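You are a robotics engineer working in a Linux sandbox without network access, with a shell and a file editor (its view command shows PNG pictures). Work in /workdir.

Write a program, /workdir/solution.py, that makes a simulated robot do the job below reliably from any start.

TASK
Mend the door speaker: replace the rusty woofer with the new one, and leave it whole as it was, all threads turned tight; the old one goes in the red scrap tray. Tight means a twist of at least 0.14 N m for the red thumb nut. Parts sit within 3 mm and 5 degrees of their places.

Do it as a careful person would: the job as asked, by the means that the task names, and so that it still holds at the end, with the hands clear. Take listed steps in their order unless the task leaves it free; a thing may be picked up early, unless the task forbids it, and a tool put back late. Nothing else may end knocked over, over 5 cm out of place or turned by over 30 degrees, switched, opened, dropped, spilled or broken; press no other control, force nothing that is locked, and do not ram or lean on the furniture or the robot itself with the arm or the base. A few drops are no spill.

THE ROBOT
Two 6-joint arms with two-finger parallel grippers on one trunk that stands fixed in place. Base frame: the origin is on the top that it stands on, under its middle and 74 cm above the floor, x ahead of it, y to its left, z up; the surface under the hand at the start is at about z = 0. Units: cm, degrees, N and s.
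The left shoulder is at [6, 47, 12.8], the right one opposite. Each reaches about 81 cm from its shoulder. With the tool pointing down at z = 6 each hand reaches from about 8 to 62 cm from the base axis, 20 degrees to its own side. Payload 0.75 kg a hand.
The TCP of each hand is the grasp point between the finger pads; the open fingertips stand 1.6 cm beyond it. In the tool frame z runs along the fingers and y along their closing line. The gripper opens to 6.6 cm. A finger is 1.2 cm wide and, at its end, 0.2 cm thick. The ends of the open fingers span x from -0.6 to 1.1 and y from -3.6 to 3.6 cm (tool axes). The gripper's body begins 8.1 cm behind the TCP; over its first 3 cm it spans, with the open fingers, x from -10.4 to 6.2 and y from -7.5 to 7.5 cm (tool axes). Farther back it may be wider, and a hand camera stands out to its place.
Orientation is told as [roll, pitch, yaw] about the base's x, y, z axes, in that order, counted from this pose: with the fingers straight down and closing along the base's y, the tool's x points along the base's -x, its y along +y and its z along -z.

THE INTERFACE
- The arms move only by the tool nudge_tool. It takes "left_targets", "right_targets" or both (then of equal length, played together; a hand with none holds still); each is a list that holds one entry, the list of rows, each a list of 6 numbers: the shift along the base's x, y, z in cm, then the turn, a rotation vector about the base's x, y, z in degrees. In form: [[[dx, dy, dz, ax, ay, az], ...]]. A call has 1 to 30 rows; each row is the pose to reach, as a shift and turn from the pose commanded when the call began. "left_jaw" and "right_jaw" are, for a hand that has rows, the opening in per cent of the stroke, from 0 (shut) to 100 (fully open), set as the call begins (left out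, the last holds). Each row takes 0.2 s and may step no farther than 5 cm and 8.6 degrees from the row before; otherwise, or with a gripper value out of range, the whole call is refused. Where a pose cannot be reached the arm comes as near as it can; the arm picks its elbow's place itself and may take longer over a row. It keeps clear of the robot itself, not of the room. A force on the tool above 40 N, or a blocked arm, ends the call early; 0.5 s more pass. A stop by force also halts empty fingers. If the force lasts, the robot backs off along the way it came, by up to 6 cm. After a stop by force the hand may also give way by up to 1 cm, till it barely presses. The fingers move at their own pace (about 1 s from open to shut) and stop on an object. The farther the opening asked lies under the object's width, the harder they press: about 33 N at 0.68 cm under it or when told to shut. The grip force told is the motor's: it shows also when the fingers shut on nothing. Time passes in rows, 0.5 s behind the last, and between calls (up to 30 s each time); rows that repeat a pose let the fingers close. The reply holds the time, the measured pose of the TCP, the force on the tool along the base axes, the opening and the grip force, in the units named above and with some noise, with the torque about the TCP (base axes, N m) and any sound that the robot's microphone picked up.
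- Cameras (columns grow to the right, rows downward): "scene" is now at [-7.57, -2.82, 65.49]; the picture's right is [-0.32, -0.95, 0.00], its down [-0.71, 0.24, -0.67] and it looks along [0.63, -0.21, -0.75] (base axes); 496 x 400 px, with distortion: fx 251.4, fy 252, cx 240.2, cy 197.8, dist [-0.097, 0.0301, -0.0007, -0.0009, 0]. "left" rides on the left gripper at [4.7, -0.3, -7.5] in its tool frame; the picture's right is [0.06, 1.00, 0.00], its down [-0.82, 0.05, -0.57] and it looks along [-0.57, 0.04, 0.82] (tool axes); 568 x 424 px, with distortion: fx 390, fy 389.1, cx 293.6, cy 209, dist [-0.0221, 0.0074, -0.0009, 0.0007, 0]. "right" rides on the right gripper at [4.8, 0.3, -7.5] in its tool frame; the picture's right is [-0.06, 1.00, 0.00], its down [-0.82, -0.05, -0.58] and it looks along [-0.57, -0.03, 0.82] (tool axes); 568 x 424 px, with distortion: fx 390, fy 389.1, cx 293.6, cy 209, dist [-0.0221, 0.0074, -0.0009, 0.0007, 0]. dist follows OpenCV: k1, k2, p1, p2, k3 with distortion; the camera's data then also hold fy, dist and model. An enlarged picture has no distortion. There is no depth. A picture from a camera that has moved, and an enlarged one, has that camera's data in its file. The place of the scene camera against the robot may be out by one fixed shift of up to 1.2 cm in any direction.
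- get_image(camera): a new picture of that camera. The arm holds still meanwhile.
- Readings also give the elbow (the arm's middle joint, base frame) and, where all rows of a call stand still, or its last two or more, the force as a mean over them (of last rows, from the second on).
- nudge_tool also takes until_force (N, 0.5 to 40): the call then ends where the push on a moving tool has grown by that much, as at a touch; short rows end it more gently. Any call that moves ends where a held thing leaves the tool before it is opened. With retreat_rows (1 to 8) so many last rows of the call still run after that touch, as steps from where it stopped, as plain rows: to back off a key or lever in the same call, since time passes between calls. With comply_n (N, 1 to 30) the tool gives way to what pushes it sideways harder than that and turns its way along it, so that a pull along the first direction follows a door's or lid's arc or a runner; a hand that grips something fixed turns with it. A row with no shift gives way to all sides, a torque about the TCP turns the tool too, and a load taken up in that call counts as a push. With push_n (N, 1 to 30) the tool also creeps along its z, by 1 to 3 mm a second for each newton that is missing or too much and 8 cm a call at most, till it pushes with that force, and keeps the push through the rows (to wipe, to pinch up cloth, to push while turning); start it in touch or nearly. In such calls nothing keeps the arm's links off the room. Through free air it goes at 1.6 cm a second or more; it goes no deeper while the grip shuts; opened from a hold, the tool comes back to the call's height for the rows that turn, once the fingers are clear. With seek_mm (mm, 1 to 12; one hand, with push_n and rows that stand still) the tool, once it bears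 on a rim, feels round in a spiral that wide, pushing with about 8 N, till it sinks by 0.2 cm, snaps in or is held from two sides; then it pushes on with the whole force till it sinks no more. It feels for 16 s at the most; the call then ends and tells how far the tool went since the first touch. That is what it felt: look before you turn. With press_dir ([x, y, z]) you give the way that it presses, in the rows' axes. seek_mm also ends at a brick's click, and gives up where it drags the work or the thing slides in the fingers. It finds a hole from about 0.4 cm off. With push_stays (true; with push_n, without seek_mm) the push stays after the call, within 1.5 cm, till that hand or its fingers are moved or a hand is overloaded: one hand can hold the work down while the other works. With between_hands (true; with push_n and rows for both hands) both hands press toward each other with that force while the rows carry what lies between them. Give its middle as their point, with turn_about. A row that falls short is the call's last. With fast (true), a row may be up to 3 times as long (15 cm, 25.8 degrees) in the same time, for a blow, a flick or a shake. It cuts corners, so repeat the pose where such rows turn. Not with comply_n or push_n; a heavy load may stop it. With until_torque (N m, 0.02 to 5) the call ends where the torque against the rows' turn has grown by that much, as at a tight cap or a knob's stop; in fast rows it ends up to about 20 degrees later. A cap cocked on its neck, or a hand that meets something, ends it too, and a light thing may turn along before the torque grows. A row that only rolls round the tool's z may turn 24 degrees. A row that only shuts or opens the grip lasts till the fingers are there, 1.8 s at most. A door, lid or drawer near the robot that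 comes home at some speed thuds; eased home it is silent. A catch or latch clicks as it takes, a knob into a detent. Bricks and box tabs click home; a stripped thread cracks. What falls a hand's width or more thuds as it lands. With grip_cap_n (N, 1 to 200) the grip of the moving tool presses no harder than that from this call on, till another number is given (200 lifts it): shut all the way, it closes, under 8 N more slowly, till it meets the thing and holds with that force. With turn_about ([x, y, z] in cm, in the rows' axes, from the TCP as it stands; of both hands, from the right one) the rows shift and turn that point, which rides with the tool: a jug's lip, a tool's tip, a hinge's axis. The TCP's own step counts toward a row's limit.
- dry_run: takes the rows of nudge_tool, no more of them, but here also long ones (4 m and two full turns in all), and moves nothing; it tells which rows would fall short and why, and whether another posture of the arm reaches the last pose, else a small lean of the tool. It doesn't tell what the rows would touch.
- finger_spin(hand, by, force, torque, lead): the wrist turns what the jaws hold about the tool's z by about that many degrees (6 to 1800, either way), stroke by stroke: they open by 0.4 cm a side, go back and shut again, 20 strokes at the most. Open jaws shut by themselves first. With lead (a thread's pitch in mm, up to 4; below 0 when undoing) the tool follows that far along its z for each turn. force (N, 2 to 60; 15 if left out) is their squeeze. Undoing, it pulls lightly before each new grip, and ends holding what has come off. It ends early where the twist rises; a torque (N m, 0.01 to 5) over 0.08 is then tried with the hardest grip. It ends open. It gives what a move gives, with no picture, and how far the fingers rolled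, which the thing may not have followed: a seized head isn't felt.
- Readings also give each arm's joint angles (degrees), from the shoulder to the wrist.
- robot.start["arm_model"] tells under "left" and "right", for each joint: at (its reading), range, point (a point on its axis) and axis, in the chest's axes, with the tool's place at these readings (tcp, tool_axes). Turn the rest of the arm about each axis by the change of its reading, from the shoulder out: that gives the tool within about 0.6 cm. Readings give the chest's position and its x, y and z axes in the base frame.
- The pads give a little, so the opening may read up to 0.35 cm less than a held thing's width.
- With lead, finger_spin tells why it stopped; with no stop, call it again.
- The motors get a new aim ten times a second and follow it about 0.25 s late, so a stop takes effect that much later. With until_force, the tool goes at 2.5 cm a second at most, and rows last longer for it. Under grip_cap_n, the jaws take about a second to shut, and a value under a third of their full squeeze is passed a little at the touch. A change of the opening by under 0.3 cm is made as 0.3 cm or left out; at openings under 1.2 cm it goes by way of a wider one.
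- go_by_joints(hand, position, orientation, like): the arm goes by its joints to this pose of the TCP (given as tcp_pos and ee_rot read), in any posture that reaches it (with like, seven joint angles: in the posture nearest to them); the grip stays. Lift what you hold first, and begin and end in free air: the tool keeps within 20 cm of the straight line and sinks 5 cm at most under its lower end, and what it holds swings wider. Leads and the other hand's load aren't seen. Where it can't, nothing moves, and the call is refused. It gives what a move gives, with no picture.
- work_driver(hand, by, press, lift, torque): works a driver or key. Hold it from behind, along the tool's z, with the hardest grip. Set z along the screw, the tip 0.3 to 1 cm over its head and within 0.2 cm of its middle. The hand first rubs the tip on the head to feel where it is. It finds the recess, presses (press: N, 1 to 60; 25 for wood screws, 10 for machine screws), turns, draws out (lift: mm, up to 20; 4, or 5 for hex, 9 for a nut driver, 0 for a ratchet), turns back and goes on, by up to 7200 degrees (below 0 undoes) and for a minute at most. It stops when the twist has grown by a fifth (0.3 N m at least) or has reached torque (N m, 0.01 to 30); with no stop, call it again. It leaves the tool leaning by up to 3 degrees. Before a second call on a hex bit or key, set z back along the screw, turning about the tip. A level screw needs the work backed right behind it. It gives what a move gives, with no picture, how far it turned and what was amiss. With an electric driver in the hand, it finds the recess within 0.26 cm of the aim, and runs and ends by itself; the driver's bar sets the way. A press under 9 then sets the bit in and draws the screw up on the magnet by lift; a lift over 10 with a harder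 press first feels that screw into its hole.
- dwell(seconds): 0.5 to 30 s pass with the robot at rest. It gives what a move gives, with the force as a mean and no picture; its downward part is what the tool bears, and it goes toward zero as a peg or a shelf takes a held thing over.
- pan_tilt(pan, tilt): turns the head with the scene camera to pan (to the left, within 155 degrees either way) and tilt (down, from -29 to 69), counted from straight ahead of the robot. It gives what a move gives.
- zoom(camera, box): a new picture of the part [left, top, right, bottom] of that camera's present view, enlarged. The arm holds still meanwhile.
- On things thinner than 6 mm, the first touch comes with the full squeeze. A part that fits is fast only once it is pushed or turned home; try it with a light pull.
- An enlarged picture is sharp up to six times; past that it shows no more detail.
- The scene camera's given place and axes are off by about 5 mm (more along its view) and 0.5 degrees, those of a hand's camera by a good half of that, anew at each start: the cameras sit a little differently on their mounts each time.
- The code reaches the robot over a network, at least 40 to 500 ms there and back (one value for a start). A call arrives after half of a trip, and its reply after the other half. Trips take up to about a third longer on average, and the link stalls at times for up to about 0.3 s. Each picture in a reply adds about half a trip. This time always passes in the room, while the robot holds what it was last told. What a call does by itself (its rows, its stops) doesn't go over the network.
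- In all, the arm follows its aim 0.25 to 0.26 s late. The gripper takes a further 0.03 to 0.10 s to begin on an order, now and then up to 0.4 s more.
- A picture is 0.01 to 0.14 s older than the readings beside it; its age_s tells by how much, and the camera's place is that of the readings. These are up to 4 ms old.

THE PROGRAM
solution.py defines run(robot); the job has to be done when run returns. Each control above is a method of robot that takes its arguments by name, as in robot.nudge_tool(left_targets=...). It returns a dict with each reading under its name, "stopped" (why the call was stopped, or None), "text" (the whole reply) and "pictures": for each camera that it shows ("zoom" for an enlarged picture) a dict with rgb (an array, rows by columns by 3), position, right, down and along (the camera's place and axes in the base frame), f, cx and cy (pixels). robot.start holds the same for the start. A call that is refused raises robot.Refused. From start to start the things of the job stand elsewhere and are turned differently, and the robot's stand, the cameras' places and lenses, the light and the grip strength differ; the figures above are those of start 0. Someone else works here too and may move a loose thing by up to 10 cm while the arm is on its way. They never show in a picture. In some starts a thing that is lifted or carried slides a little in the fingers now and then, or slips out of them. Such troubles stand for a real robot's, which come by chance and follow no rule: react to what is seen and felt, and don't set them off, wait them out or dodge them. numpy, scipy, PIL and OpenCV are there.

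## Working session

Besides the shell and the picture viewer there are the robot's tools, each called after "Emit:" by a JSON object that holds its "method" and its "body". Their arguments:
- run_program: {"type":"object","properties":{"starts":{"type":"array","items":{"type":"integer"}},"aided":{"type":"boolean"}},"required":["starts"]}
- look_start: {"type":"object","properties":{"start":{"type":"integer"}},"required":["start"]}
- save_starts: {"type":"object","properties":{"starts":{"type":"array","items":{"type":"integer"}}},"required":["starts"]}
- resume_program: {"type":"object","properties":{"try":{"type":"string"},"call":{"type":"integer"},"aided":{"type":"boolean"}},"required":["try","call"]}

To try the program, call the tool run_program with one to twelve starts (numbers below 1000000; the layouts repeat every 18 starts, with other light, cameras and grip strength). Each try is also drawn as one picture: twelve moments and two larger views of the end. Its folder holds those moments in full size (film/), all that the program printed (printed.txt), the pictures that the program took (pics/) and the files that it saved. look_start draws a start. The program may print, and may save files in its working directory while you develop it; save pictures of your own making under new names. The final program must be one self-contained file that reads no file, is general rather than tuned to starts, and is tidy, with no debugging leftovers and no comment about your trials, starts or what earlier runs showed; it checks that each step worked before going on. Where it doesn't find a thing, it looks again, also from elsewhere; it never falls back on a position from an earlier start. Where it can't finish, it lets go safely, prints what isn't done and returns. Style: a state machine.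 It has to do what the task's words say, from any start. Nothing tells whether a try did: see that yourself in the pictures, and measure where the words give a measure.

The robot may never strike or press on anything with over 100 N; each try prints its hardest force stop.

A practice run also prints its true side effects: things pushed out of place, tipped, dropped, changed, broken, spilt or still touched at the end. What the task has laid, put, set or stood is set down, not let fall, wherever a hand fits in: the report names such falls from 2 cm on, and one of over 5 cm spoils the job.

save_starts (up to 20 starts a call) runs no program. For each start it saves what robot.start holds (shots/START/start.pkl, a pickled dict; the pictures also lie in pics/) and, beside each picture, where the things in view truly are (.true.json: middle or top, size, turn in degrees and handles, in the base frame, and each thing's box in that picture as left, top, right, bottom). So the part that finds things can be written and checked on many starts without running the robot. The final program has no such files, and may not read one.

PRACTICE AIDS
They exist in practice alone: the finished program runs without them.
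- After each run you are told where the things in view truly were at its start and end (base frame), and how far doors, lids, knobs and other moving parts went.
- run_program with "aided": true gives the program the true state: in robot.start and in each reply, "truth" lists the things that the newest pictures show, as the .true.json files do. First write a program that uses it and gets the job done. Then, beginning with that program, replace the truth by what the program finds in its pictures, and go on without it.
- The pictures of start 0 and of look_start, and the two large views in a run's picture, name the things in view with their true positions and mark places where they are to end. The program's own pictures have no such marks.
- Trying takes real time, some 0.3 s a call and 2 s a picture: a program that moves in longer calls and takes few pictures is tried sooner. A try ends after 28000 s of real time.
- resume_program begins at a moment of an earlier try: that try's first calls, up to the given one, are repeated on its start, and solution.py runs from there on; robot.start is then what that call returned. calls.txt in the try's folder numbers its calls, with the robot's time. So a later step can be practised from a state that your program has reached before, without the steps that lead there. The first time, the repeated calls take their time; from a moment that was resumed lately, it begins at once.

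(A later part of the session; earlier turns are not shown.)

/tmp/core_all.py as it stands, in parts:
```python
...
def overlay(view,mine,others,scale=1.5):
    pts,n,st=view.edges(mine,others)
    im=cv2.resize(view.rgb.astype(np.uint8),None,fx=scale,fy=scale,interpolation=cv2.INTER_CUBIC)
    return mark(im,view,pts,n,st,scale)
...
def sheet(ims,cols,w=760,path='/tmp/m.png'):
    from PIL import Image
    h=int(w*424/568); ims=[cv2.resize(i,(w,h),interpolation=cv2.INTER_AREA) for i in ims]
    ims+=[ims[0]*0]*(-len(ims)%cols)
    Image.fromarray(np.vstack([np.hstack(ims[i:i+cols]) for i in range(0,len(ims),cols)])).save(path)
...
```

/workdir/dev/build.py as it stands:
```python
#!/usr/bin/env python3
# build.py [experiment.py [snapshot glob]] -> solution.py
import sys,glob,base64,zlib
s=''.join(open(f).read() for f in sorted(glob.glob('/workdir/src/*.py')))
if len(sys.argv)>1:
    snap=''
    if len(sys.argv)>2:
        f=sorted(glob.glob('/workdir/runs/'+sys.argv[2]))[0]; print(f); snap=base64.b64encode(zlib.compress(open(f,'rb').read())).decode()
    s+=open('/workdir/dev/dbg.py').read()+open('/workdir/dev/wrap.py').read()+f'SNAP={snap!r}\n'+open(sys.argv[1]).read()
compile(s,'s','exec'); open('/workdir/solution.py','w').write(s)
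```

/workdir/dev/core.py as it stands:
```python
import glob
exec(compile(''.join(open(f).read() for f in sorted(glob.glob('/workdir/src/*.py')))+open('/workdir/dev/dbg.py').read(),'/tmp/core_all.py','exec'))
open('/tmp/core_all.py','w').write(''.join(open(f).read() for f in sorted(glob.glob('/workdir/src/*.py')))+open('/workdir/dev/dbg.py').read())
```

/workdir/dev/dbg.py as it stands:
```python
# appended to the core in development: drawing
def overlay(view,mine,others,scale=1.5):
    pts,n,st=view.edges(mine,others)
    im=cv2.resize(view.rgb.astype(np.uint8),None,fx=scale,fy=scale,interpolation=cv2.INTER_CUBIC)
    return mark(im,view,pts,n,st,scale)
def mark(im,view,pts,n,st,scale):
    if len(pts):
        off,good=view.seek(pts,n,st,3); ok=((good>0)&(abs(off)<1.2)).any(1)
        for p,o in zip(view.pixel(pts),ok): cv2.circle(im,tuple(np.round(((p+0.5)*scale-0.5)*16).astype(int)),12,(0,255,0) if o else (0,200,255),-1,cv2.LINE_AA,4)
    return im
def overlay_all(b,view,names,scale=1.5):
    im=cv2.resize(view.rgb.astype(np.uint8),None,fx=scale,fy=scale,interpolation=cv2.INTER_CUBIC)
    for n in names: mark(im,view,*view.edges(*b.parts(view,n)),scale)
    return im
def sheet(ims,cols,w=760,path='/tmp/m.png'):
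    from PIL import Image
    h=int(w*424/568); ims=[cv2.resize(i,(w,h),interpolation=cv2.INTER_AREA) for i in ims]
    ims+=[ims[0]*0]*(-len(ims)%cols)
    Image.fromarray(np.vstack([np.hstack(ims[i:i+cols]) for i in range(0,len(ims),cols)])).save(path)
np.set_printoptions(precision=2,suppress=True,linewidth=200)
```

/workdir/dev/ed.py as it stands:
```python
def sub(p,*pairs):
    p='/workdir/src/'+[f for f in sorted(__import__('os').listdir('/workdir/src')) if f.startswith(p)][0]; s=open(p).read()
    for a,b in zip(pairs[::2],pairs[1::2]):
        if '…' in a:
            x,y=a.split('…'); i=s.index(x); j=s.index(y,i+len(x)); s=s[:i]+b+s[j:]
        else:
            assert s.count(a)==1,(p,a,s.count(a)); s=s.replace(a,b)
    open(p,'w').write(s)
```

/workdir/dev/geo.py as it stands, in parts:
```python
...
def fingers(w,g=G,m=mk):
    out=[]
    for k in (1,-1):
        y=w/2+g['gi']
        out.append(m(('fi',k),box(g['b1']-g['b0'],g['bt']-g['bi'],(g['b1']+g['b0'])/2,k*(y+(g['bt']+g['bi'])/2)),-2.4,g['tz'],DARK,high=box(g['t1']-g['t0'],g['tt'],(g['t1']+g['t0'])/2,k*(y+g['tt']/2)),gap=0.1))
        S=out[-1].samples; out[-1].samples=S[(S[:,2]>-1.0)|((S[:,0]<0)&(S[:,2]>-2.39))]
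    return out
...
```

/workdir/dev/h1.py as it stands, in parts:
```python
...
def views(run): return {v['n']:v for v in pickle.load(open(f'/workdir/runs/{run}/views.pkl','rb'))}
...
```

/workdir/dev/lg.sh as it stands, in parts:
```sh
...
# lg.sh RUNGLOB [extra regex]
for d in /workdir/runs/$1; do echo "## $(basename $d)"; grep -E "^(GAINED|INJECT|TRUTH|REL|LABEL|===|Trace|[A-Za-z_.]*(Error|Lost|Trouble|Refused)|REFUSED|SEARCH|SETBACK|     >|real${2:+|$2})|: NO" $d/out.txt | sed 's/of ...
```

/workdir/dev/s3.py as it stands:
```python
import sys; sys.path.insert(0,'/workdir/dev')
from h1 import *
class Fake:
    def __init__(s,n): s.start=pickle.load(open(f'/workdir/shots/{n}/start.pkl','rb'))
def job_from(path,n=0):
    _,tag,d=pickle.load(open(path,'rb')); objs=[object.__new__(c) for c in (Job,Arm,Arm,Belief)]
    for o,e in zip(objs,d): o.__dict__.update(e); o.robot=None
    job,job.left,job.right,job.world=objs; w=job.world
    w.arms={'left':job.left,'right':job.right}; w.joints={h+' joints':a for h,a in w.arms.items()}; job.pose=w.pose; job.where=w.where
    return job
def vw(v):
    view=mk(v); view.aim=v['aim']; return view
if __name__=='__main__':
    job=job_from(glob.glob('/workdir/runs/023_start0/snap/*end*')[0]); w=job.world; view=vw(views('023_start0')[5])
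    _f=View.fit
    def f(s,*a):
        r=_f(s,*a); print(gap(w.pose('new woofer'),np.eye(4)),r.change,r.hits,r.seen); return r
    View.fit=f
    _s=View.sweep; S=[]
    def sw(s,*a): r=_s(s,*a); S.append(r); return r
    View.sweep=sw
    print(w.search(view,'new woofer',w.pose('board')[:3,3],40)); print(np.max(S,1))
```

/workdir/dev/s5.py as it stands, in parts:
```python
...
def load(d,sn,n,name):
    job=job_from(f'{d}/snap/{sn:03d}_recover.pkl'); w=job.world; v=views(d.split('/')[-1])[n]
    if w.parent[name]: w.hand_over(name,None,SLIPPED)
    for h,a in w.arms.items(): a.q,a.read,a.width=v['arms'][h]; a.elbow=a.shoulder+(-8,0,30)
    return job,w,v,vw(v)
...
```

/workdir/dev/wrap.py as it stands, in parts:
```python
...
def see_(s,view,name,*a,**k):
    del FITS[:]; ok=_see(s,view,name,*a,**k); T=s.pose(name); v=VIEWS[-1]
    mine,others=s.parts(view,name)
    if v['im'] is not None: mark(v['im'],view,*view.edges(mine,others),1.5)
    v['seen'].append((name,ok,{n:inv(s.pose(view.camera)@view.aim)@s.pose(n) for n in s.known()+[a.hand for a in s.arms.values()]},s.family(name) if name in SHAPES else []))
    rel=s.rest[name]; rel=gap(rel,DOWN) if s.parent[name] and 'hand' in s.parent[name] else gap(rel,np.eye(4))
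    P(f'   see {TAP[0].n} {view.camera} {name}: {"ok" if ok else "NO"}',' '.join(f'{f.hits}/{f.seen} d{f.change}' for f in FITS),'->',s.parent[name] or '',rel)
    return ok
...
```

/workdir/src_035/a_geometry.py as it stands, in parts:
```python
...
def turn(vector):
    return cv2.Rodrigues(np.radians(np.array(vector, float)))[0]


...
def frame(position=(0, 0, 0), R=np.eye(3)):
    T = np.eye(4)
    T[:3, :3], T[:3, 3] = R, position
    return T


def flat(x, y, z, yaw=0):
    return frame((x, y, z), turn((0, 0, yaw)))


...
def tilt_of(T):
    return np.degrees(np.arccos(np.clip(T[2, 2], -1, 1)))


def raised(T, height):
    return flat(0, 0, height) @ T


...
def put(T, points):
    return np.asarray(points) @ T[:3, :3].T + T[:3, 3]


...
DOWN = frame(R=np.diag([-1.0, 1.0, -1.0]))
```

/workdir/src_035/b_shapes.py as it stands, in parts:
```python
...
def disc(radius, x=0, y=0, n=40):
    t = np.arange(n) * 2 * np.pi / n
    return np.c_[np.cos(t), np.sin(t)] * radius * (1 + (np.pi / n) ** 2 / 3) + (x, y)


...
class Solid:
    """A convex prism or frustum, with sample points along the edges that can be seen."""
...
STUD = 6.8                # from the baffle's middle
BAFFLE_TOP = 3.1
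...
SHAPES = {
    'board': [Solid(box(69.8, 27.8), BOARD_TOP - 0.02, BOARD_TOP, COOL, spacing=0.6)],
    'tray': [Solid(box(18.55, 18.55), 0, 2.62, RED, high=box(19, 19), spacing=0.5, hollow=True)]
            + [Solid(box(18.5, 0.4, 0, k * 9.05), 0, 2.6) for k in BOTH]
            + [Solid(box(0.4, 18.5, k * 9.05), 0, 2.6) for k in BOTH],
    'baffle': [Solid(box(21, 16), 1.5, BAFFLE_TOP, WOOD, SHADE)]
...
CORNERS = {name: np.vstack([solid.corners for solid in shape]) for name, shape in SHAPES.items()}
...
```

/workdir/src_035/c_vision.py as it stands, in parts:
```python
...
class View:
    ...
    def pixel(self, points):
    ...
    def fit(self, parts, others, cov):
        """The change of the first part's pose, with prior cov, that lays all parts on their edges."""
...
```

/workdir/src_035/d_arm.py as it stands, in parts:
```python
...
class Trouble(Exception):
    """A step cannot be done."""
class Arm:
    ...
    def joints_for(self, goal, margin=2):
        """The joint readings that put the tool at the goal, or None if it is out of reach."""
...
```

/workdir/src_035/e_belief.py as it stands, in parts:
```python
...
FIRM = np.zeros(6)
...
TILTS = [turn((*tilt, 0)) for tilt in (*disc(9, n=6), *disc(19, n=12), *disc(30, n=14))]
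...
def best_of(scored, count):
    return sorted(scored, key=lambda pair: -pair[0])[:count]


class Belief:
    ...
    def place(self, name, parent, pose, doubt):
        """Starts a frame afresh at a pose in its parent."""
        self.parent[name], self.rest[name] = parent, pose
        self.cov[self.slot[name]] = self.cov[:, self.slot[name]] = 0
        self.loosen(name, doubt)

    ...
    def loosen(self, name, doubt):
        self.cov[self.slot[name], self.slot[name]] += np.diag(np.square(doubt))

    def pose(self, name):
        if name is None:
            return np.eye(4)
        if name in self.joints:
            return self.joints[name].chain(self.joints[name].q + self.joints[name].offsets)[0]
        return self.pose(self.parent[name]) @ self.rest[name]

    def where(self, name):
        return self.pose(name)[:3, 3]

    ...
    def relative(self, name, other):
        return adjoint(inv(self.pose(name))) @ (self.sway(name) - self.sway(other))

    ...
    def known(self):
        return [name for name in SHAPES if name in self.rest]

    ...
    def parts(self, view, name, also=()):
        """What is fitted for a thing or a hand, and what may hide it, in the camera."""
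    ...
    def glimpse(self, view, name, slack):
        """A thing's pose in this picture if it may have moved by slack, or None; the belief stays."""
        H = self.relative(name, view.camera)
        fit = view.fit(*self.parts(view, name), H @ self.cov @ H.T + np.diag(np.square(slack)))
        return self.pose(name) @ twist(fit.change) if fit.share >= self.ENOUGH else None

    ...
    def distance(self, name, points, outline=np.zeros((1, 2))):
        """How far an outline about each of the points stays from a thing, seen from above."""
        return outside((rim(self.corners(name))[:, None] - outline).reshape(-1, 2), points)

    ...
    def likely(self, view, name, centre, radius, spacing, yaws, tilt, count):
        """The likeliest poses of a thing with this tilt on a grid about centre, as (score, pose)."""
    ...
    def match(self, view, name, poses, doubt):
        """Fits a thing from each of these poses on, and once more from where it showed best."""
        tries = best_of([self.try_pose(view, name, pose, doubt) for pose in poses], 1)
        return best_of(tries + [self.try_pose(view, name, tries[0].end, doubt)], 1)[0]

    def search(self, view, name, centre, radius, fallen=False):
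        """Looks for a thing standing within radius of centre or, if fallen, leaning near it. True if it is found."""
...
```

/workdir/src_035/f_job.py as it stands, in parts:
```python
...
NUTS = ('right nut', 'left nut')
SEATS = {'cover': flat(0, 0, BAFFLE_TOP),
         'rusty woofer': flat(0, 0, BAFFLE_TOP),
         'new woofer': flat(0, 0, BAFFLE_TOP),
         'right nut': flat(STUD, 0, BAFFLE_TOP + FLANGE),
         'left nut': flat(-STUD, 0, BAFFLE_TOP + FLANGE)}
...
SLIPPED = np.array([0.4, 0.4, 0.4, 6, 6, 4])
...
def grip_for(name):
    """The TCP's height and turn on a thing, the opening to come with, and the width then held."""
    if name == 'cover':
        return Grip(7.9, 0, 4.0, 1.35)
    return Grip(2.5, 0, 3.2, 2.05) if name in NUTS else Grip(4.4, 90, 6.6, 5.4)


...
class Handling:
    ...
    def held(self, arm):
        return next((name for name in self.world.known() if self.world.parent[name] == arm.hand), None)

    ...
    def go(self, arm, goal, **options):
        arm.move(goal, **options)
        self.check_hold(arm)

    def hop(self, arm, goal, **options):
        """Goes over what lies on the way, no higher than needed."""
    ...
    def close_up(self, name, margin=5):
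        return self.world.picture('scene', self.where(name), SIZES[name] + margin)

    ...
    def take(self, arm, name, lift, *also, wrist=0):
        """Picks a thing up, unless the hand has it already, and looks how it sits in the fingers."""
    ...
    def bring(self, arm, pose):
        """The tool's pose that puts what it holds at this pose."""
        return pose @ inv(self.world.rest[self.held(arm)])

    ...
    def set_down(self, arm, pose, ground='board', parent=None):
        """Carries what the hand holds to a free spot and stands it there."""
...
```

```bash
cd /workdir; ls runs | tail -40 | tr '\n' ' '; echo; for r in 031_start37 034_start61; do echo "## $r"; grep -E "^(INJECT|SETBACK|SEARCH.*nut|TRUTH|=== )" runs/$r/out.txt | cut -c1-230 | sed 's/offsets.*//' | tail -32; done
```

```text
032_start48 032_start49 032_start50 032_start51 033_start41 033_start43 033_start45 033_start52 033_start53 033_start54 033_start55 033_start56 033_start57 033_start58 033_start59 033_start60 034_start59 034_start61 034_start62 034_start63 034_start64 034_start65 034_start66 034_start67 034_start68 034_start69 034_start70 034_start71 035_start1000 035_start1001 035_start1002 035_start1003 035_start1004 035_start1005 035_start1006 035_start1007 035_start1008 035_start1009 035_start1010 035_start1011 
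## 031_start37
SETBACK seat Trouble('injected drop') call 329
=== recover call 329 t 528.7 
TRUTH recovered [('new woofer', [23.7, 4.4, 3.6], 95.0, 0), ('ed thumb nut', [33.3, -19.4, 5.2], 48.0, 70), ('splash cover', [8.8, -22.6, 3.8], 90.0, 0), ('rusty woofer', [32.8, -39.1, 4.0], -100.0, 0), ('d scrap tray', [32.8, -39
=== seat call 339 t 540.4 
=== start_nut call 377 t 595.8 
SETBACK start_nut Lost('the right nut is not where it was') call 380
=== recover call 380 t 599.5 
SEARCH 387 scene right nut False 
SEARCH 389 right right nut True [  33.94  -20.65    3.59    1.66    2.7  -104.31]
TRUTH recovered [('new woofer', [28.8, -14.9, 6.7], -90.0, 0), ('ed thumb nut', [33.8, -20.0, 5.3], 41.0, 71), ('splash cover', [8.8, -22.6, 3.8], 90.0, 0), ('rusty woofer', [32.8, -39.1, 4.0], -100.0, 0), ('d scrap tray', [32.8, 
=== start_nut call 393 t 621.8 
SETBACK start_nut Lost('the right nut is not where it was') call 397
=== recover call 397 t 634.9 
SEARCH 404 scene right nut False 
SEARCH 406 right right nut True [  33.36  -21.21    4.76    7.67    2.35 -104.19]
TRUTH recovered [('new woofer', [28.8, -14.9, 6.7], -90.0, 0), ('ed thumb nut', [33.8, -20.0, 5.3], 41.0, 71), ('splash cover', [8.8, -22.6, 3.8], 90.0, 0), ('rusty woofer', [32.8, -39.1, 4.0], -100.0, 0), ('d scrap tray', [32.8, 
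=== start_nut call 410 t 657.9 
SETBACK start_nut Lost('the right nut is not where it was') call 414
=== recover call 414 t 670.9 
SEARCH 421 scene right nut False 
SEARCH 423 right right nut True [  33.93  -20.56    3.5     0.45    5.13 -104.18]
TRUTH recovered [('new woofer', [28.8, -14.9, 6.7], -90.0, 0), ('ed thumb nut', [33.8, -20.0, 5.3], 41.0, 71), ('splash cover', [8.8, -22.6, 3.8], 90.0, 0), ('rusty woofer', [32.8, -39.1, 4.0], -100.0, 0), ('d scrap tray', [32.8, 
=== start_nut call 427 t 694.0 
SETBACK start_nut Lost('the right nut is not where it was') call 431
=== recover call 431 t 707.2 
SEARCH 438 scene right nut False 
SEARCH 440 right right nut True [  33.33  -21.25    4.81    4.7     3.12 -104.16]
TRUTH recovered [('new woofer', [28.8, -14.9, 6.7], -90.0, 0), ('ed thumb nut', [33.8, -20.0, 5.3], 41.0, 71), ('splash cover', [8.8, -22.6, 3.8], 90.0, 0), ('rusty woofer', [32.8, -39.1, 4.0], -100.0, 0), ('d scrap tray', [32.8, 
=== start_nut call 444 t 730.4 
SETBACK start_nut Lost('the right nut is not where it was') call 448
=== give_up call 448 t 743.2 
=== end call 453 t 758.8 
## 034_start61
SEARCH 405 right right nut True [ 29.13 -16.93   4.38  19.72   1.9  -65.11]
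TRUTH recovered [('new woofer', [33.6, -10.0, 6.7], -90.0, 0), ('ed thumb nut', [28.9, -17.2, 5.4], -46.0, 90), ('splash cover', [13.5, -17.7, 3.8], -89.0, 0), ('rusty woofer', [38.1, -34.4, 4.0], -109.0, 0), ('d scrap tray', [37.
=== start_nut call 409 t 704.5 
SETBACK start_nut Lost('the right nut is not where it was') call 413
=== recover call 413 t 718.0 
SEARCH 420 scene right nut True [  28.21  -18.16    4.77  -24.46  -31.24 -128.48]
TRUTH recovered [('new woofer', [33.6, -10.0, 6.7], -90.0, 0), ('ed thumb nut', [28.9, -17.2, 5.4], -46.0, 90), ('splash cover', [13.5, -17.7, 3.8], -89.0, 0), ('rusty woofer', [38.1, -34.4, 4.0], -109.0, 0), ('d scrap tray', [37.
=== start_nut call 423 t 734.4 
SETBACK start_nut Lost('the right nut is not where it was') call 427
=== recover call 427 t 751.6 
SEARCH 434 scene right nut True [ 28.22 -18.12   4.78   4.7   45.   159.47]
TRUTH recovered [('new woofer', [33.6, -10.0, 6.7], -90.0, 0), ('ed thumb nut', [28.9, -17.2, 5.4], -46.0, 90), ('splash cover', [13.5, -17.7, 3.8], -89.0, 0), ('rusty woofer', [38.1, -34.4, 4.0], -109.0, 0), ('d scrap tray', [37.
=== start_nut call 437 t 767.5 
SETBACK start_nut Lost('the right nut is not where it was') call 441
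=== recover call 441 t 784.2 
SEARCH 448 scene right nut True [ 28.26 -18.16   4.72  -5.21  40.35 132.72]
TRUTH recovered [('new woofer', [33.6, -10.0, 6.7], -90.0, 0), ('ed thumb nut', [28.9, -17.2, 5.4], -46.0, 90), ('splash cover', [13.5, -17.7, 3.8], -89.0, 0), ('rusty woofer', [38.1, -34.4, 4.0], -109.0, 0), ('d scrap tray', [37.
=== start_nut call 451 t 800.0 
SETBACK start_nut Lost('the right nut is not where it was') call 455
=== recover call 455 t 816.6 
SEARCH 462 scene right nut True [ 28.76 -16.91   4.62   4.45 -10.68  50.03]
TRUTH recovered [('new woofer', [33.6, -10.0, 6.7], -90.0, 0), ('ed thumb nut', [28.9, -17.2, 5.4], -46.0, 90), ('splash cover', [13.5, -17.7, 3.8], -89.0, 0), ('rusty woofer', [38.1, -34.4, 4.0], -109.0, 0), ('d scrap tray', [37.
=== start_nut call 465 t 832.1 
SETBACK start_nut Lost('the right nut is not where it was') call 469
=== recover call 469 t 848.6 
SEARCH 476 scene right nut False 
SEARCH 478 right right nut True [ 28.38 -17.8    4.43   3.47  11.47  79.87]
TRUTH recovered [('new woofer', [33.6, -10.0, 6.7], -90.0, 0), ('ed thumb nut', [28.9, -17.2, 5.4], -46.0, 90), ('splash cover', [13.5, -17.7, 3.8], -89.0, 0), ('rusty woofer', [38.1, -34.4, 4.0], -109.0, 0), ('d scrap tray', [37.
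=== start_nut call 482 t 877.3 
SETBACK start_nut Lost('the right nut is not where it was') call 486
=== give_up call 486 t 890.6 
=== end call 491 t 906.5 
```

```bash
cd /workdir; python3 - <<'E'
import sys; sys.path.insert(0,'/workdir/dev')
from ed import sub
sub('b',"""SMALL = ('rusty woofer', 'new woofer', 'right nut', 'left nut')
""","""NUTS = ('right nut', 'left nut')
SMALL = ('rusty woofer', 'new woofer', *NUTS)
""",
"""LINK_HULL = [Solid(disc(4.5, n=8), -4, 34)]
""","""LINK_HULL = [Solid(disc(4.5, n=8), -4, 34)]
HAND_POINTS = np.vstack([np.mgrid[-10.4:6.2:10j, -7.5:7.5:9j, -8.1:-20:5j].reshape(3, -1).T,
                         np.mgrid[-2:2:3j, -4:4:5j, -3:-6:2j].reshape(3, -1).T])
""")
sub('e',"""Match = namedtuple""","""TOPPLED = [turn((*tilt, 0)) for tilt in disc(80, n=24)]
Match = namedtuple""",
"""odds[self.distance(other, spots) < -0.3] = 0""","""odds[self.distance(other, spots) < (1.2 if other in NUTS else -0.3)] = 0""",
"""            doubt = doubt + (0, 0, 1, 5, 5, 0)
            places += best_of([self.likely(view, name, centre, 7, 0.5, yaws, tilt, 1)[0] for tilt in TILTS], 10)
""","""            tilts, radius, more = (TOPPLED, radius, (0.4, 10, 10)) if name in NUTS else (TILTS, 7, (1, 5, 5))
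            doubt = doubt + (0, 0, *more, 0)
            places += best_of([self.likely(view, name, centre, radius, 0.5, yaws, tilt, 1)[0] for tilt in tilts], 10)
""",
"""    def floor(self, points, name):""","""    def room(self, points, but):
        \"\"\"How near the points come to the table or to any thing but one.\"\"\"
        gaps = [(put(inv(self.pose(name)), points) @ solid.normals.T - solid.levels).max(1).min()
                for name in self.known() if name != but for solid in SHAPES[name]]
        return min(points[:, 2].min() - self.where('board')[2], *gaps)

    def floor(self, points, name):""")
sub('f',"""NUTS = ('right nut', 'left nut')
""","")
E
cat dev/h1.py | head -40; python3 - <<'E'
import pickle,glob,numpy as np
for h in ('right','left'):
    Q=[]
    for f in glob.glob('/workdir/runs/034_*/log.pkl'):
        Q+=[r[3][h+'_joint angles'] for r in pickle.load(open(f,'rb')) if h+'_joint angles' in r[3]]
    Q=np.array(Q); print(h,Q.min(0),Q.max(0))
E
```

```text
import sys,pickle; sys.path.insert(0,'/workdir/dev')
from core import *
def mk(v):
    p=dict(rgb=cv2.imdecode(v['png'],1),right=v['told'][:3,0],down=v['told'][:3,1],along=v['told'][:3,2],position=v['told'][:3,3],f=v['focal'][0],fy=v['focal'][1],cx=v['centre'][0],cy=v['centre'][1],dist=v['dist'])
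    return View(v['cam'],p)
def views(run): return {v['n']:v for v in pickle.load(open(f'/workdir/runs/{run}/views.pkl','rb'))}
if __name__=='__main__':
  ims=[]
  for run,ns in (('020_start0',(271,278,291)),('021_start0',(308,364,374))):
    V=views(run)
    for n in ns:
        v=V[n]; view=mk(v); T=v['seen'][-1][2]['right hand']; w=v['arms']['right'][2]
        im=(255*(view.rgb/255)**0.6).astype(np.uint8).copy()
        for k in BOTH:
            for s,c in zip(FINGER_HULLS[k],((255,255,0),(0,255,255),(255,0,255),(0,255,0))):
                P=put(T@flat(0,k*w/2,0),s.corners); m=len(P)//2
                pts=np.vstack([P[i]+np.linspace(0,1,200)[:,None]*(P[i+m]-P[i]) for i in range(m)]+[P[o+i]+np.linspace(0,1,200)[:,None]*(P[o+(i+1)%m]-P[o+i]) for i in range(m) for o in (0,m)]); pts=pts[pts[:,2]>0.5]
                u=view.pixel(pts).clip(-3000,3000).astype(np.int32); cv2.polylines(im,[cv2.convexHull(u)],True,c,1)
        ims.append(im)
  sheet(ims,3,600)
right [   3.7  -27.1    0.    35.7  -22.5   44.2 -166.9] [103.2  47.5   0.  131.9  20.5 113.9 165.9]
left [ 11.8 -29.4   0.   37.5  -4.1  30.6 -90.4] [ 80.   35.1   0.  123.9  34.1 113.2 138.4]
```

```bash
cd /workdir; python3 - <<'E'
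import sys; sys.path.insert(0,'/workdir/dev')
from ed import sub
sub('d',"""    BENT = np.array([-360, -360, 50, -360, -360, -360])  # keeps the search on the elbow's right side
    DRAG = np.array([0, 1.3, 0, 0, 0, 0])               # more band, likewise per cm
""","""    STRAIGHT = 15                                       # the same for the wrist
    BENT = np.array([-999, -999, 50, -999, 30, -999])   # keeps the search on the right side of both
""",
"""    ROOM = 5  ""","""    DRAG = np.array([0, 1.3, 0, 0, 0, 0])               # more band, likewise per cm
    ROOM = 5  """,
"""        self.limits[2, 0] = self.STRETCHED
""","""        self.limits[[2, 4], 0] = self.STRETCHED, self.STRAIGHT
""")
sub('f',"""NUDGED = lying""","""PARKING = np.array([STUD, 4.7])     # the baffle's corners, where nuts wait
NUDGED = lying""",
"""        grip, pose = grip_for(name), self.pose(name)
        off =""","""        grip, pose = grip_for(name), self.pose(name)
        if fallen_over(pose):
            return self.side_grip(arm, name)
        off =""",
"""    def reach_for(self, arm, name, grip, *also):…        self.hop(arm, above(5)""",
'''    def room(self, tool, load):
        return self.world.room(put(tool, HAND_POINTS), load)

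    def side_grip(self, arm, nut):
        """A grip with the fingertips across the head of a lying nut, leaning as far towards its axis as there is room."""
        pose = self.pose(nut)
        head = flat(*put(pose, (0, 0, 1.95)), np.degrees(np.arctan2(pose[1, 2], pose[0, 2])))
        for lean, yaw in ((45, 180), (25, 0), (35, 180), (15, 0), (25, 180), (0, 0), (0, 180)):
            tool = head @ frame(R=turn((0, lean, 0))) @ flat(0, 0, 0, yaw) @ DOWN @ flat(-0.38, 0, -1.0)
            if self.room(tool, nut) > 1.2 and arm.reaches(tool, raised(tool, 13)):
                return inv(pose) @ tool
        raise Trouble(f'the {nut} is out of reach')

    def corner_for(self, arm, nut):
        """The corner of the baffle, and the turn, at which the held nut can be stood with most room for the hand."""
        spots = [self.pose('baffle') @ flat(*PARKING * (a, b), BAFFLE_TOP, yaw)
                 for a in BOTH for b in BOTH for yaw in range(0, 360, 15)]
        for room, spot in best_of([(self.room(self.bring(arm, spot), nut), spot) for spot in spots], len(spots)):
            if room > 0.7 and arm.reaches(self.bring(arm, spot), self.bring(arm, raised(spot, 13))):
                return spot
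        raise Trouble(f'there is no room to stand the {nut} up')

    def astray(self, nut):
        """Whether a loose nut does not stand in a corner of the baffle, or a held one lies askew in the fingers."""
        if self.held(self.right) == nut:
            return tilt_of(DOWN @ self.world.rest[nut]) > 12
        pose = inv(self.pose('baffle')) @ self.pose(nut)
        return self.world.parent[nut] is None and (fallen_over(pose) or norm(np.abs(pose[:2, 3]) - PARKING) > 1.2)

    def reach_for(self, arm, name, grip, *also):
        """Brings the open fingers round a thing, looking at it on the way down."""
        def above(height):
            pose = self.pose(name)
            return raised(pose @ grip, height) if fallen_over(pose) else pose @ raised(grip, height)

''',
"""if all(arm.joints_for(pose @ raised(tool, height), 4) is not None for height in (0, 5)):""",
"""if arm.reaches(pose @ tool, pose @ raised(tool, 5)):""",
"""        \"\"\"Opens the fingers on a thing that stands level near this pose, and draws the hand up.\"\"\"""",
"""        \"\"\"Opens the fingers on a thing that stands level near this pose, and draws the hand back.\"\"\"""",
"""        self.go(arm, raised(arm.tool(), 4.5), speed=6)""","""        self.go(arm, arm.tool() @ flat(0, 0, -4.5), speed=6)""",
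"""class Lost(Trouble):""","""def fallen_over(pose):
    return tilt_of(pose) > 55


class Lost(Trouble):""")
sub('d',"""    def within_reach(self""","""    def reaches(self, *goals):
        return all(self.joints_for(goal, 4) is not None for goal in goals)

    def within_reach(self""")
sub('g',"""        if 'new woofer' in on:
""","""        if held in (None, *NUTS) and any(self.astray(nut) for nut in NUTS if held in (None, nut)):
            return 'stand_nut'
        if 'new woofer' in on:
""",
"""        spot = put(self.pose('baffle'), (*SEATS[nut][0, 3] * np.array([1, -0.69]), BAFFLE_TOP))
""","""        spot = put(self.pose('baffle'), (*PARKING * (1, -1) * np.sign(SEATS[nut][0, 3]), BAFFLE_TOP))
""",
"""    def scrap(self):""",'''    def stand_nut(self):
        """Brings a stray nut back to a corner of the baffle; one that has fallen over is swung upright on the way."""
        right = self.right
        nut = self.held(right) or next(filter(self.astray, NUTS))
        self.world.loosen(nut, SLIPPED)
        self.take(right, nut, 3)
        spot = self.corner_for(right, nut)
        self.go(right, right.within_reach(raised(right.tool(), 9)))
        self.go(right, self.bring(right, raised(spot, 13)))
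        self.set_down(right, spot, 'baffle')
        self.go(right, right.within_reach(raised(right.tool(), 9)))
        return 'decide'

    def scrap(self):''',
"""        self.set_down(right, self.pose('tray') @ middle, 'tray', 'tray')
""","""        self.set_down(right, self.pose('tray') @ middle, 'tray', 'tray')
        view = self.close_up('baffle', 1)
        for nut in NUTS:
            if self.world.glimpse(view, nut, NUDGED) is None:
                raise Lost(nut)
""")
E
python3 dev/build.py; cat dev/core.py | head -20
cat > dev/s7.py <<'E'
# offline: search for lying nuts, plan the righting
import sys,re,time; sys.path.insert(0,'/workdir/dev')
from s3 import *
ims=[]
for d in ('031_start37','034_start61'):
    L=open(f'/workdir/runs/{d}/out.txt').read().split('\n'); V=views(d); k=0
    for i,l in enumerate(L):
        if l.startswith('=== recover'): sn=int(l.split()[3])
        m=re.match(r'SEARCH (\d+) (scene|right) (right nut) ',l)
        if m and k<4:
            k+=1; first=sn if k==1 else first
            job=job_from(f'/workdir/runs/{d}/snap/{first:03d}_recover.pkl'); w=job.world; v=V[int(m[1])]; view=vw(v); name=m[3]
            for h,a in w.arms.items(): a.q,a.read,a.width=v['arms'][h]; a.elbow=a.shoulder+(-8,0,30)
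            t0=time.time(); ok=w.search(view,name,w.where(name),12,True); T=w.pose(name)
            H=w.relative(name,view.camera); f=view.fit(*w.parts(view,name),H@w.cov@H.T)
            print(d,m[1],m[2],ok,f'{f.hits}/{f.seen}',put(inv(w.pose('baffle'))@T,(0,0,1.25)).round(2),round(tilt_of(T)),round(np.degrees(np.arctan2(T[1,2],T[0,2]))),round(time.time()-t0))
            im=overlay(view,*w.parts(view,name),3); u=view.pixel(put(inv(w.pose(view.camera)@view.aim)@T,(0,0,1.25)))*3; x,y=np.clip(u.astype(int),180,np.array(im.shape[1::-1])-180); ims.append(im[y-180:y+180,x-180:x+180])
sheet(ims,4,360)
E
python3 dev/s7.py
```

```text
import glob
exec(compile(''.join(open(f).read() for f in sorted(glob.glob('/workdir/src/*.py')))+open('/workdir/dev/dbg.py').read(),'/tmp/core_all.py','exec'))
open('/tmp/core_all.py','w').write(''.join(open(f).read() for f in sorted(glob.glob('/workdir/src/*.py')))+open('/workdir/dev/dbg.py').read())
031_start37 387 scene True 82/105 [5.2  5.11 3.91] 69 -100 4
031_start37 389 right True 96/108 [5.32 4.96 4.29] 72 -100 3
031_start37 404 scene True 87/106 [5.   4.71 4.45] 70 -99 4
031_start37 406 right True 92/108 [5.24 4.96 4.19] 72 -99 3
034_start61 403 scene True 74/82 [ 7.22 -4.7   4.14] 91 41 3
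034_start61 405 right True 73/82 [ 7.03 -4.78  4.13] 87 45 3
034_start61 420 scene True 74/80 [ 7.23 -4.68  4.09] 94 40 3
034_start61 434 scene True 71/77 [ 7.29 -4.52  3.82] 91 41 3
```

View /tmp/m.png

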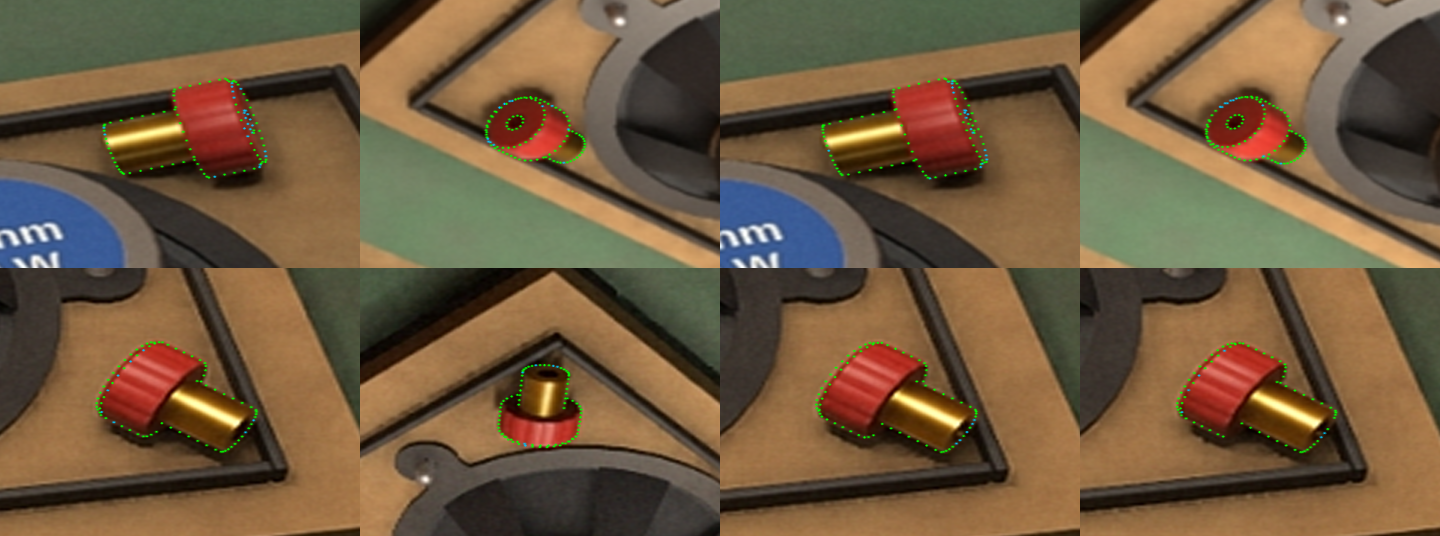

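```bash
cd /workdir; cat > dev/s8.py <<'E'
# offline: feasibility of the righting for random lying nuts
import sys,time; sys.path.insert(0,'/workdir/dev')
from s3 import *
rng=np.random.default_rng(1); res=Counter(); rooms=[]; t0=time.time()
for d in ('034_start62','034_start63','034_start65','034_start66','034_start67','034_start68'):
  for tag in ('start_nut','seat'):
    f=sorted(glob.glob(f'/workdir/runs/{d}/snap/*_{tag}.pkl'))[0]
    for k in range(int(sys.argv[1])):
        job=job_from(f); w=job.world; r=job.right; nut=NUTS[k%2]
        r.limits[4,0]=15
        r.q=r.joints_for(flat(27,-42,28.8)@DOWN)
        while True:
            p=w.where(nut)+(*rng.uniform(-11,11,2),0); tilt=rng.choice([70,70,92]); 
            z=w.floor(p[None],nut)[0]; T=flat(*p[:2],z+(0.58 if tilt==70 else 1.15),rng.uniform(0,360))@frame(R=turn((0,tilt,0)))
            if w.room(put(T,CORNERS[nut])+(0,0,0.35),nut)>0 and abs(w.floor(put(T,[(0,0,2)]),nut)[0]-z)<0.1 and w.distance('tray',p)>1 and w.distance('cover',p)>1: break
        w.place(nut,None,T,FIRM); loc=put(inv(w.pose('baffle')),p).round(1)
        try:
            g=job.side_grip(r,nut); tool=T@g; r.q=r.joints_for(raised(tool,3)); w.place(nut,r.hand,inv(g),FIRM); lean=round(tilt_of(tool@DOWN))
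            spot=job.corner_for(r,nut); t2=job.bring(r,spot); rooms.append(job.room(t2,nut)); dq=r.joints_for(t2)-r.q
            res[lean,'ok']+=1
            if rooms[-1]<1.5 or abs(dq[3])>150: print(d,tag,loc,tilt,lean,'room',round(rooms[-1],1),'lean2',round(tilt_of(t2@DOWN)),r.q.round(),dq.round())
        except Trouble as e: res[str(e)[:12]]+=1; print(d,tag,loc,z.round(1),tilt,e,lean if 'room' in str(e) else '')
print(res,np.percentile(rooms,[5,25,50]).round(1),time.time()-t0)
E
python3 dev/s8.py 14 | cut -c1-200 | tail -70
```

```text
034_start65 start_nut [6.7 1.6 3.2] 4.4 92 the right nut is out of reach 
034_start65 start_nut [-12.5  13.6   3.2] 1.2 70 the left nut is out of reach 
034_start65 start_nut [ 13.8 -11.    3.1] 1.2 70 the right nut is out of reach 
034_start65 start_nut [ 2.6 -4.8  3.1] 4.4 70 the left nut is out of reach 
034_start65 seat [12.6  4.7  3.1] 1.2 92 there is no room to stand the right nut up 0
034_start65 seat [-3.8 10.9  3.1] 1.2 92 there is no room to stand the left nut up 0
034_start65 seat [12.5 -7.3  3.1] 70 0 room 1.1 lean2 70 [ 42.  -2. 125.  -1.  55.  24.] [ -11.   60.  -76.   60.   53. -148.]
034_start65 seat [-16.8  10.6   3.1] 1.2 92 the left nut is out of reach 
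034_start65 seat [15.9 -8.1  3.1] 1.2 70 the right nut is out of reach 
034_start65 seat [-2.9  4.6  3.1] 92 25 room 1.4 lean2 67 [  53.    9.  110.  -14.   38. -157.] [-21.  49. -59.  71.  69.  33.]
034_start65 seat [  1.  -11.    3.1] 1.2 92 the right nut is out of reach 
034_start65 seat [ 9.5 -3.   3.1] 92 25 room 1.4 lean2 67 [  58.  -12.  134.  -28.   43. -120.] [-26.  69. -84.  85.  64.  -4.]
034_start65 seat [-15.5  11.2   3.1] 1.2 70 the left nut is out of reach 
034_start66 start_nut [12.2 -7.6  3.1] 1.2 70 the right nut is out of reach 
034_start66 start_nut [12.3  1.4  3.1] 1.2 92 there is no room to stand the right nut up 0
034_start66 start_nut [  0.8 -10.7   3.1] 1.2 92 the right nut is out of reach 
034_start66 start_nut [ 0.9 12.8  3.1] 1.2 92 there is no room to stand the left nut up 0
034_start66 start_nut [ 17.  -14.8   3.2] 0.0 70 the right nut is out of reach 
034_start66 start_nut [-3.2 12.9  3.1] 92 25 room 1.4 lean2 67 [32. 25. 91. 31. 57. 95.] [   1.   21.  -19.   29.   40. -220.]
034_start66 start_nut [ 1.5 -8.7  3.1] 1.2 70 the right nut is out of reach 
034_start66 start_nut [2.  5.7 3.1] 4.3 70 the right nut is out of reach 
034_start66 start_nut [-16.2   8.3   3.1] 1.2 92 the left nut is out of reach 
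034_start66 start_nut [-4.7 11.4  3.1] 1.2 92 there is no room to stand the left nut up 0
034_start66 seat [9.2 1.7 3.1] 92 25 room 1.4 lean2 67 [ 58.  11. 106. -17.  78. -44.] [-25.  35. -33.  77.  20. -82.]
034_start66 seat [13.1 -6.9  3.1] 1.2 70 the right nut is out of reach 
034_start66 seat [-12.8   9.5   3.1] 1.2 70 the left nut is out of reach 
034_start66 seat [  2.5 -11.    3.1] 1.2 92 the right nut is out of reach 
034_start66 seat [-12.5   9.7   3.1] 70 0 room 1.3 lean2 70 [ 52.  38.  64.   3.  76. 161.] [ 36.   3.  21. -56.  22. -25.]
034_start66 seat [13.5 -9.8  3.1] 1.2 92 there is no room to stand the right nut up 0
034_start66 seat [11.   3.2  3.1] 92 15 room 0.7 lean2 77 [ 26.  -2. 128.  22.  48. 101.] [ 63.  47. -44. -79.  54.  37.]
034_start67 start_nut [11.1  6.4  3.1] 92 15 room 1.3 lean2 77 [ 35.   8. 115.   6.  43. 165.] [ 49.  45. -50. -70.  62. -42.]
034_start67 start_nut [-16.9  14.6   3.1] 0.5 92 the left nut is out of reach 
034_start67 start_nut [-14.9   1.    3.1] 0.5 70 the left nut is out of reach 
034_start67 start_nut [-16.2   5.4   3.1] 0.5 70 the left nut is out of reach 
034_start67 start_nut [ 7.2 -8.2  3.1] 0.5 70 the right nut is out of reach 
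034_start67 start_nut [-13.3   1.1   3.1] 0.5 92 the left nut is out of reach 
034_start67 start_nut [ 3.6 -8.7  3.1] 0.5 92 the right nut is out of reach 
034_start67 start_nut [-3.6 -9.   3.1] 0.5 70 the right nut is out of reach 
034_start67 start_nut [-2.1 11.9  3.1] 0.5 70 there is no room to stand the left nut up 0
034_start67 start_nut [-16.2   4.5   3.1] 0.5 70 the left nut is out of reach 
034_start67 seat [-9.3 14.4  3.1] 0.5 70 the left nut is out of reach 
034_start67 seat [-16.9  13.1   3.1] 0.5 92 the left nut is out of reach 
034_start67 seat [-10.9   4.2   3.1] 0.5 70 the left nut is out of reach 
034_start67 seat [-4.9 -1.1  3.1] 3.7 92 there is no room to stand the left nut up 0
034_start67 seat [12.8 -8.7  3.1] 0.5 70 the right nut is out of reach 
034_start67 seat [-17.1   4.6   3.1] 0.5 70 the left nut is out of reach 
034_start67 seat [-11.8  12.2   3.1] 0.5 92 the left nut is out of reach 
034_start67 seat [ 12.1 -11.5   3.1] 0.5 70 the right nut is out of reach 
034_start67 seat [-13.6   6.3   3.1] 0.5 92 the left nut is out of reach 
034_start68 start_nut [13.3 -6.3  3.1] 1.2 70 there is no room to stand the right nut up 0
034_start68 start_nut [-10.3  11.2   3.1] 1.2 70 there is no room to stand the left nut up 0
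034_start68 start_nut [-1.  15.   3.1] 70 0 room 1.2 lean2 70 [  41.   26.   84.    3.   67. -168.] [ 44.  21. -12. -49.  43. 298.]
034_start68 start_nut [8.  2.  3.1] 4.3 70 there is no room to stand the right nut up 0
034_start68 start_nut [-2.1 13.7  3.1] 1.2 92 there is no room to stand the left nut up 15
034_start68 start_nut [12.  -9.   3.1] 1.2 70 the right nut is out of reach 
034_start68 start_nut [ 0.6 14.4  3.1] 70 0 room 1.2 lean2 70 [  42.   26.   84.    3.   67. -114.] [ 43.  21. -13. -49.  43. 244.]
034_start68 start_nut [-2.9 -4.9  3.1] 4.3 70 the right nut is out of reach 
034_start68 start_nut [-9.3  2.1  3.1] 4.3 92 there is no room to stand the left nut up 15
034_start68 start_nut [ 16.4 -12.3   3.1] -0.0 70 the right nut is out of reach 
034_start68 start_nut [-13.4  13.9   3.1] 1.2 92 the left nut is out of reach 
034_start68 start_nut [-15.7  12.8   3.1] 1.2 92 the left nut is out of reach 
034_start68 seat [ 5.1 -8.2  3.1] 1.2 70 the right nut is out of reach 
034_start68 seat [-12.1   2.6   3.1] 70 0 room 1.1 lean2 70 [57. 34. 71.  3. 73. 62.] [ -25.   12.    3.   59.   26. -194.]
034_start68 seat [12.3  5.1  3.1] 70 0 room 1.1 lean2 70 [  37.    0.  123.    3.   55. -141.] [ -5.  46. -49.  59.  44.   8.]
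034_start68 seat [-0.3 10.4  3.1] 1.2 92 there is no room to stand the left nut up 15
034_start68 seat [6.5 4.  3.1] 92 25 room 1.4 lean2 67 [  49.  -12.  134.  -11.   32. -156.] [-13.  66. -78.  66.  79.  24.]
034_start68 seat [-14.6   8.2   3.1] 1.2 92 the left nut is out of reach 
034_start68 seat [-14.9   9.    3.1] 1.2 92 the left nut is out of reach 
034_start68 seat [-5.3 13.   3.1] 70 0 room 1.1 lean2 70 [ 47.  37.  66.   3.  75. -54.] [-15.  10.   7.  59.  24. -79.]
Counter({'the left nut': 39, 'the right nu': 33, (45, 'ok'): 30, 'there is no ': 21, (25, 'ok'): 21, (0, 'ok'): 13, (15, 'ok'): 10, (35, 'ok'): 1}) [1.1 1.4 2.7] 29.13519811630249
```

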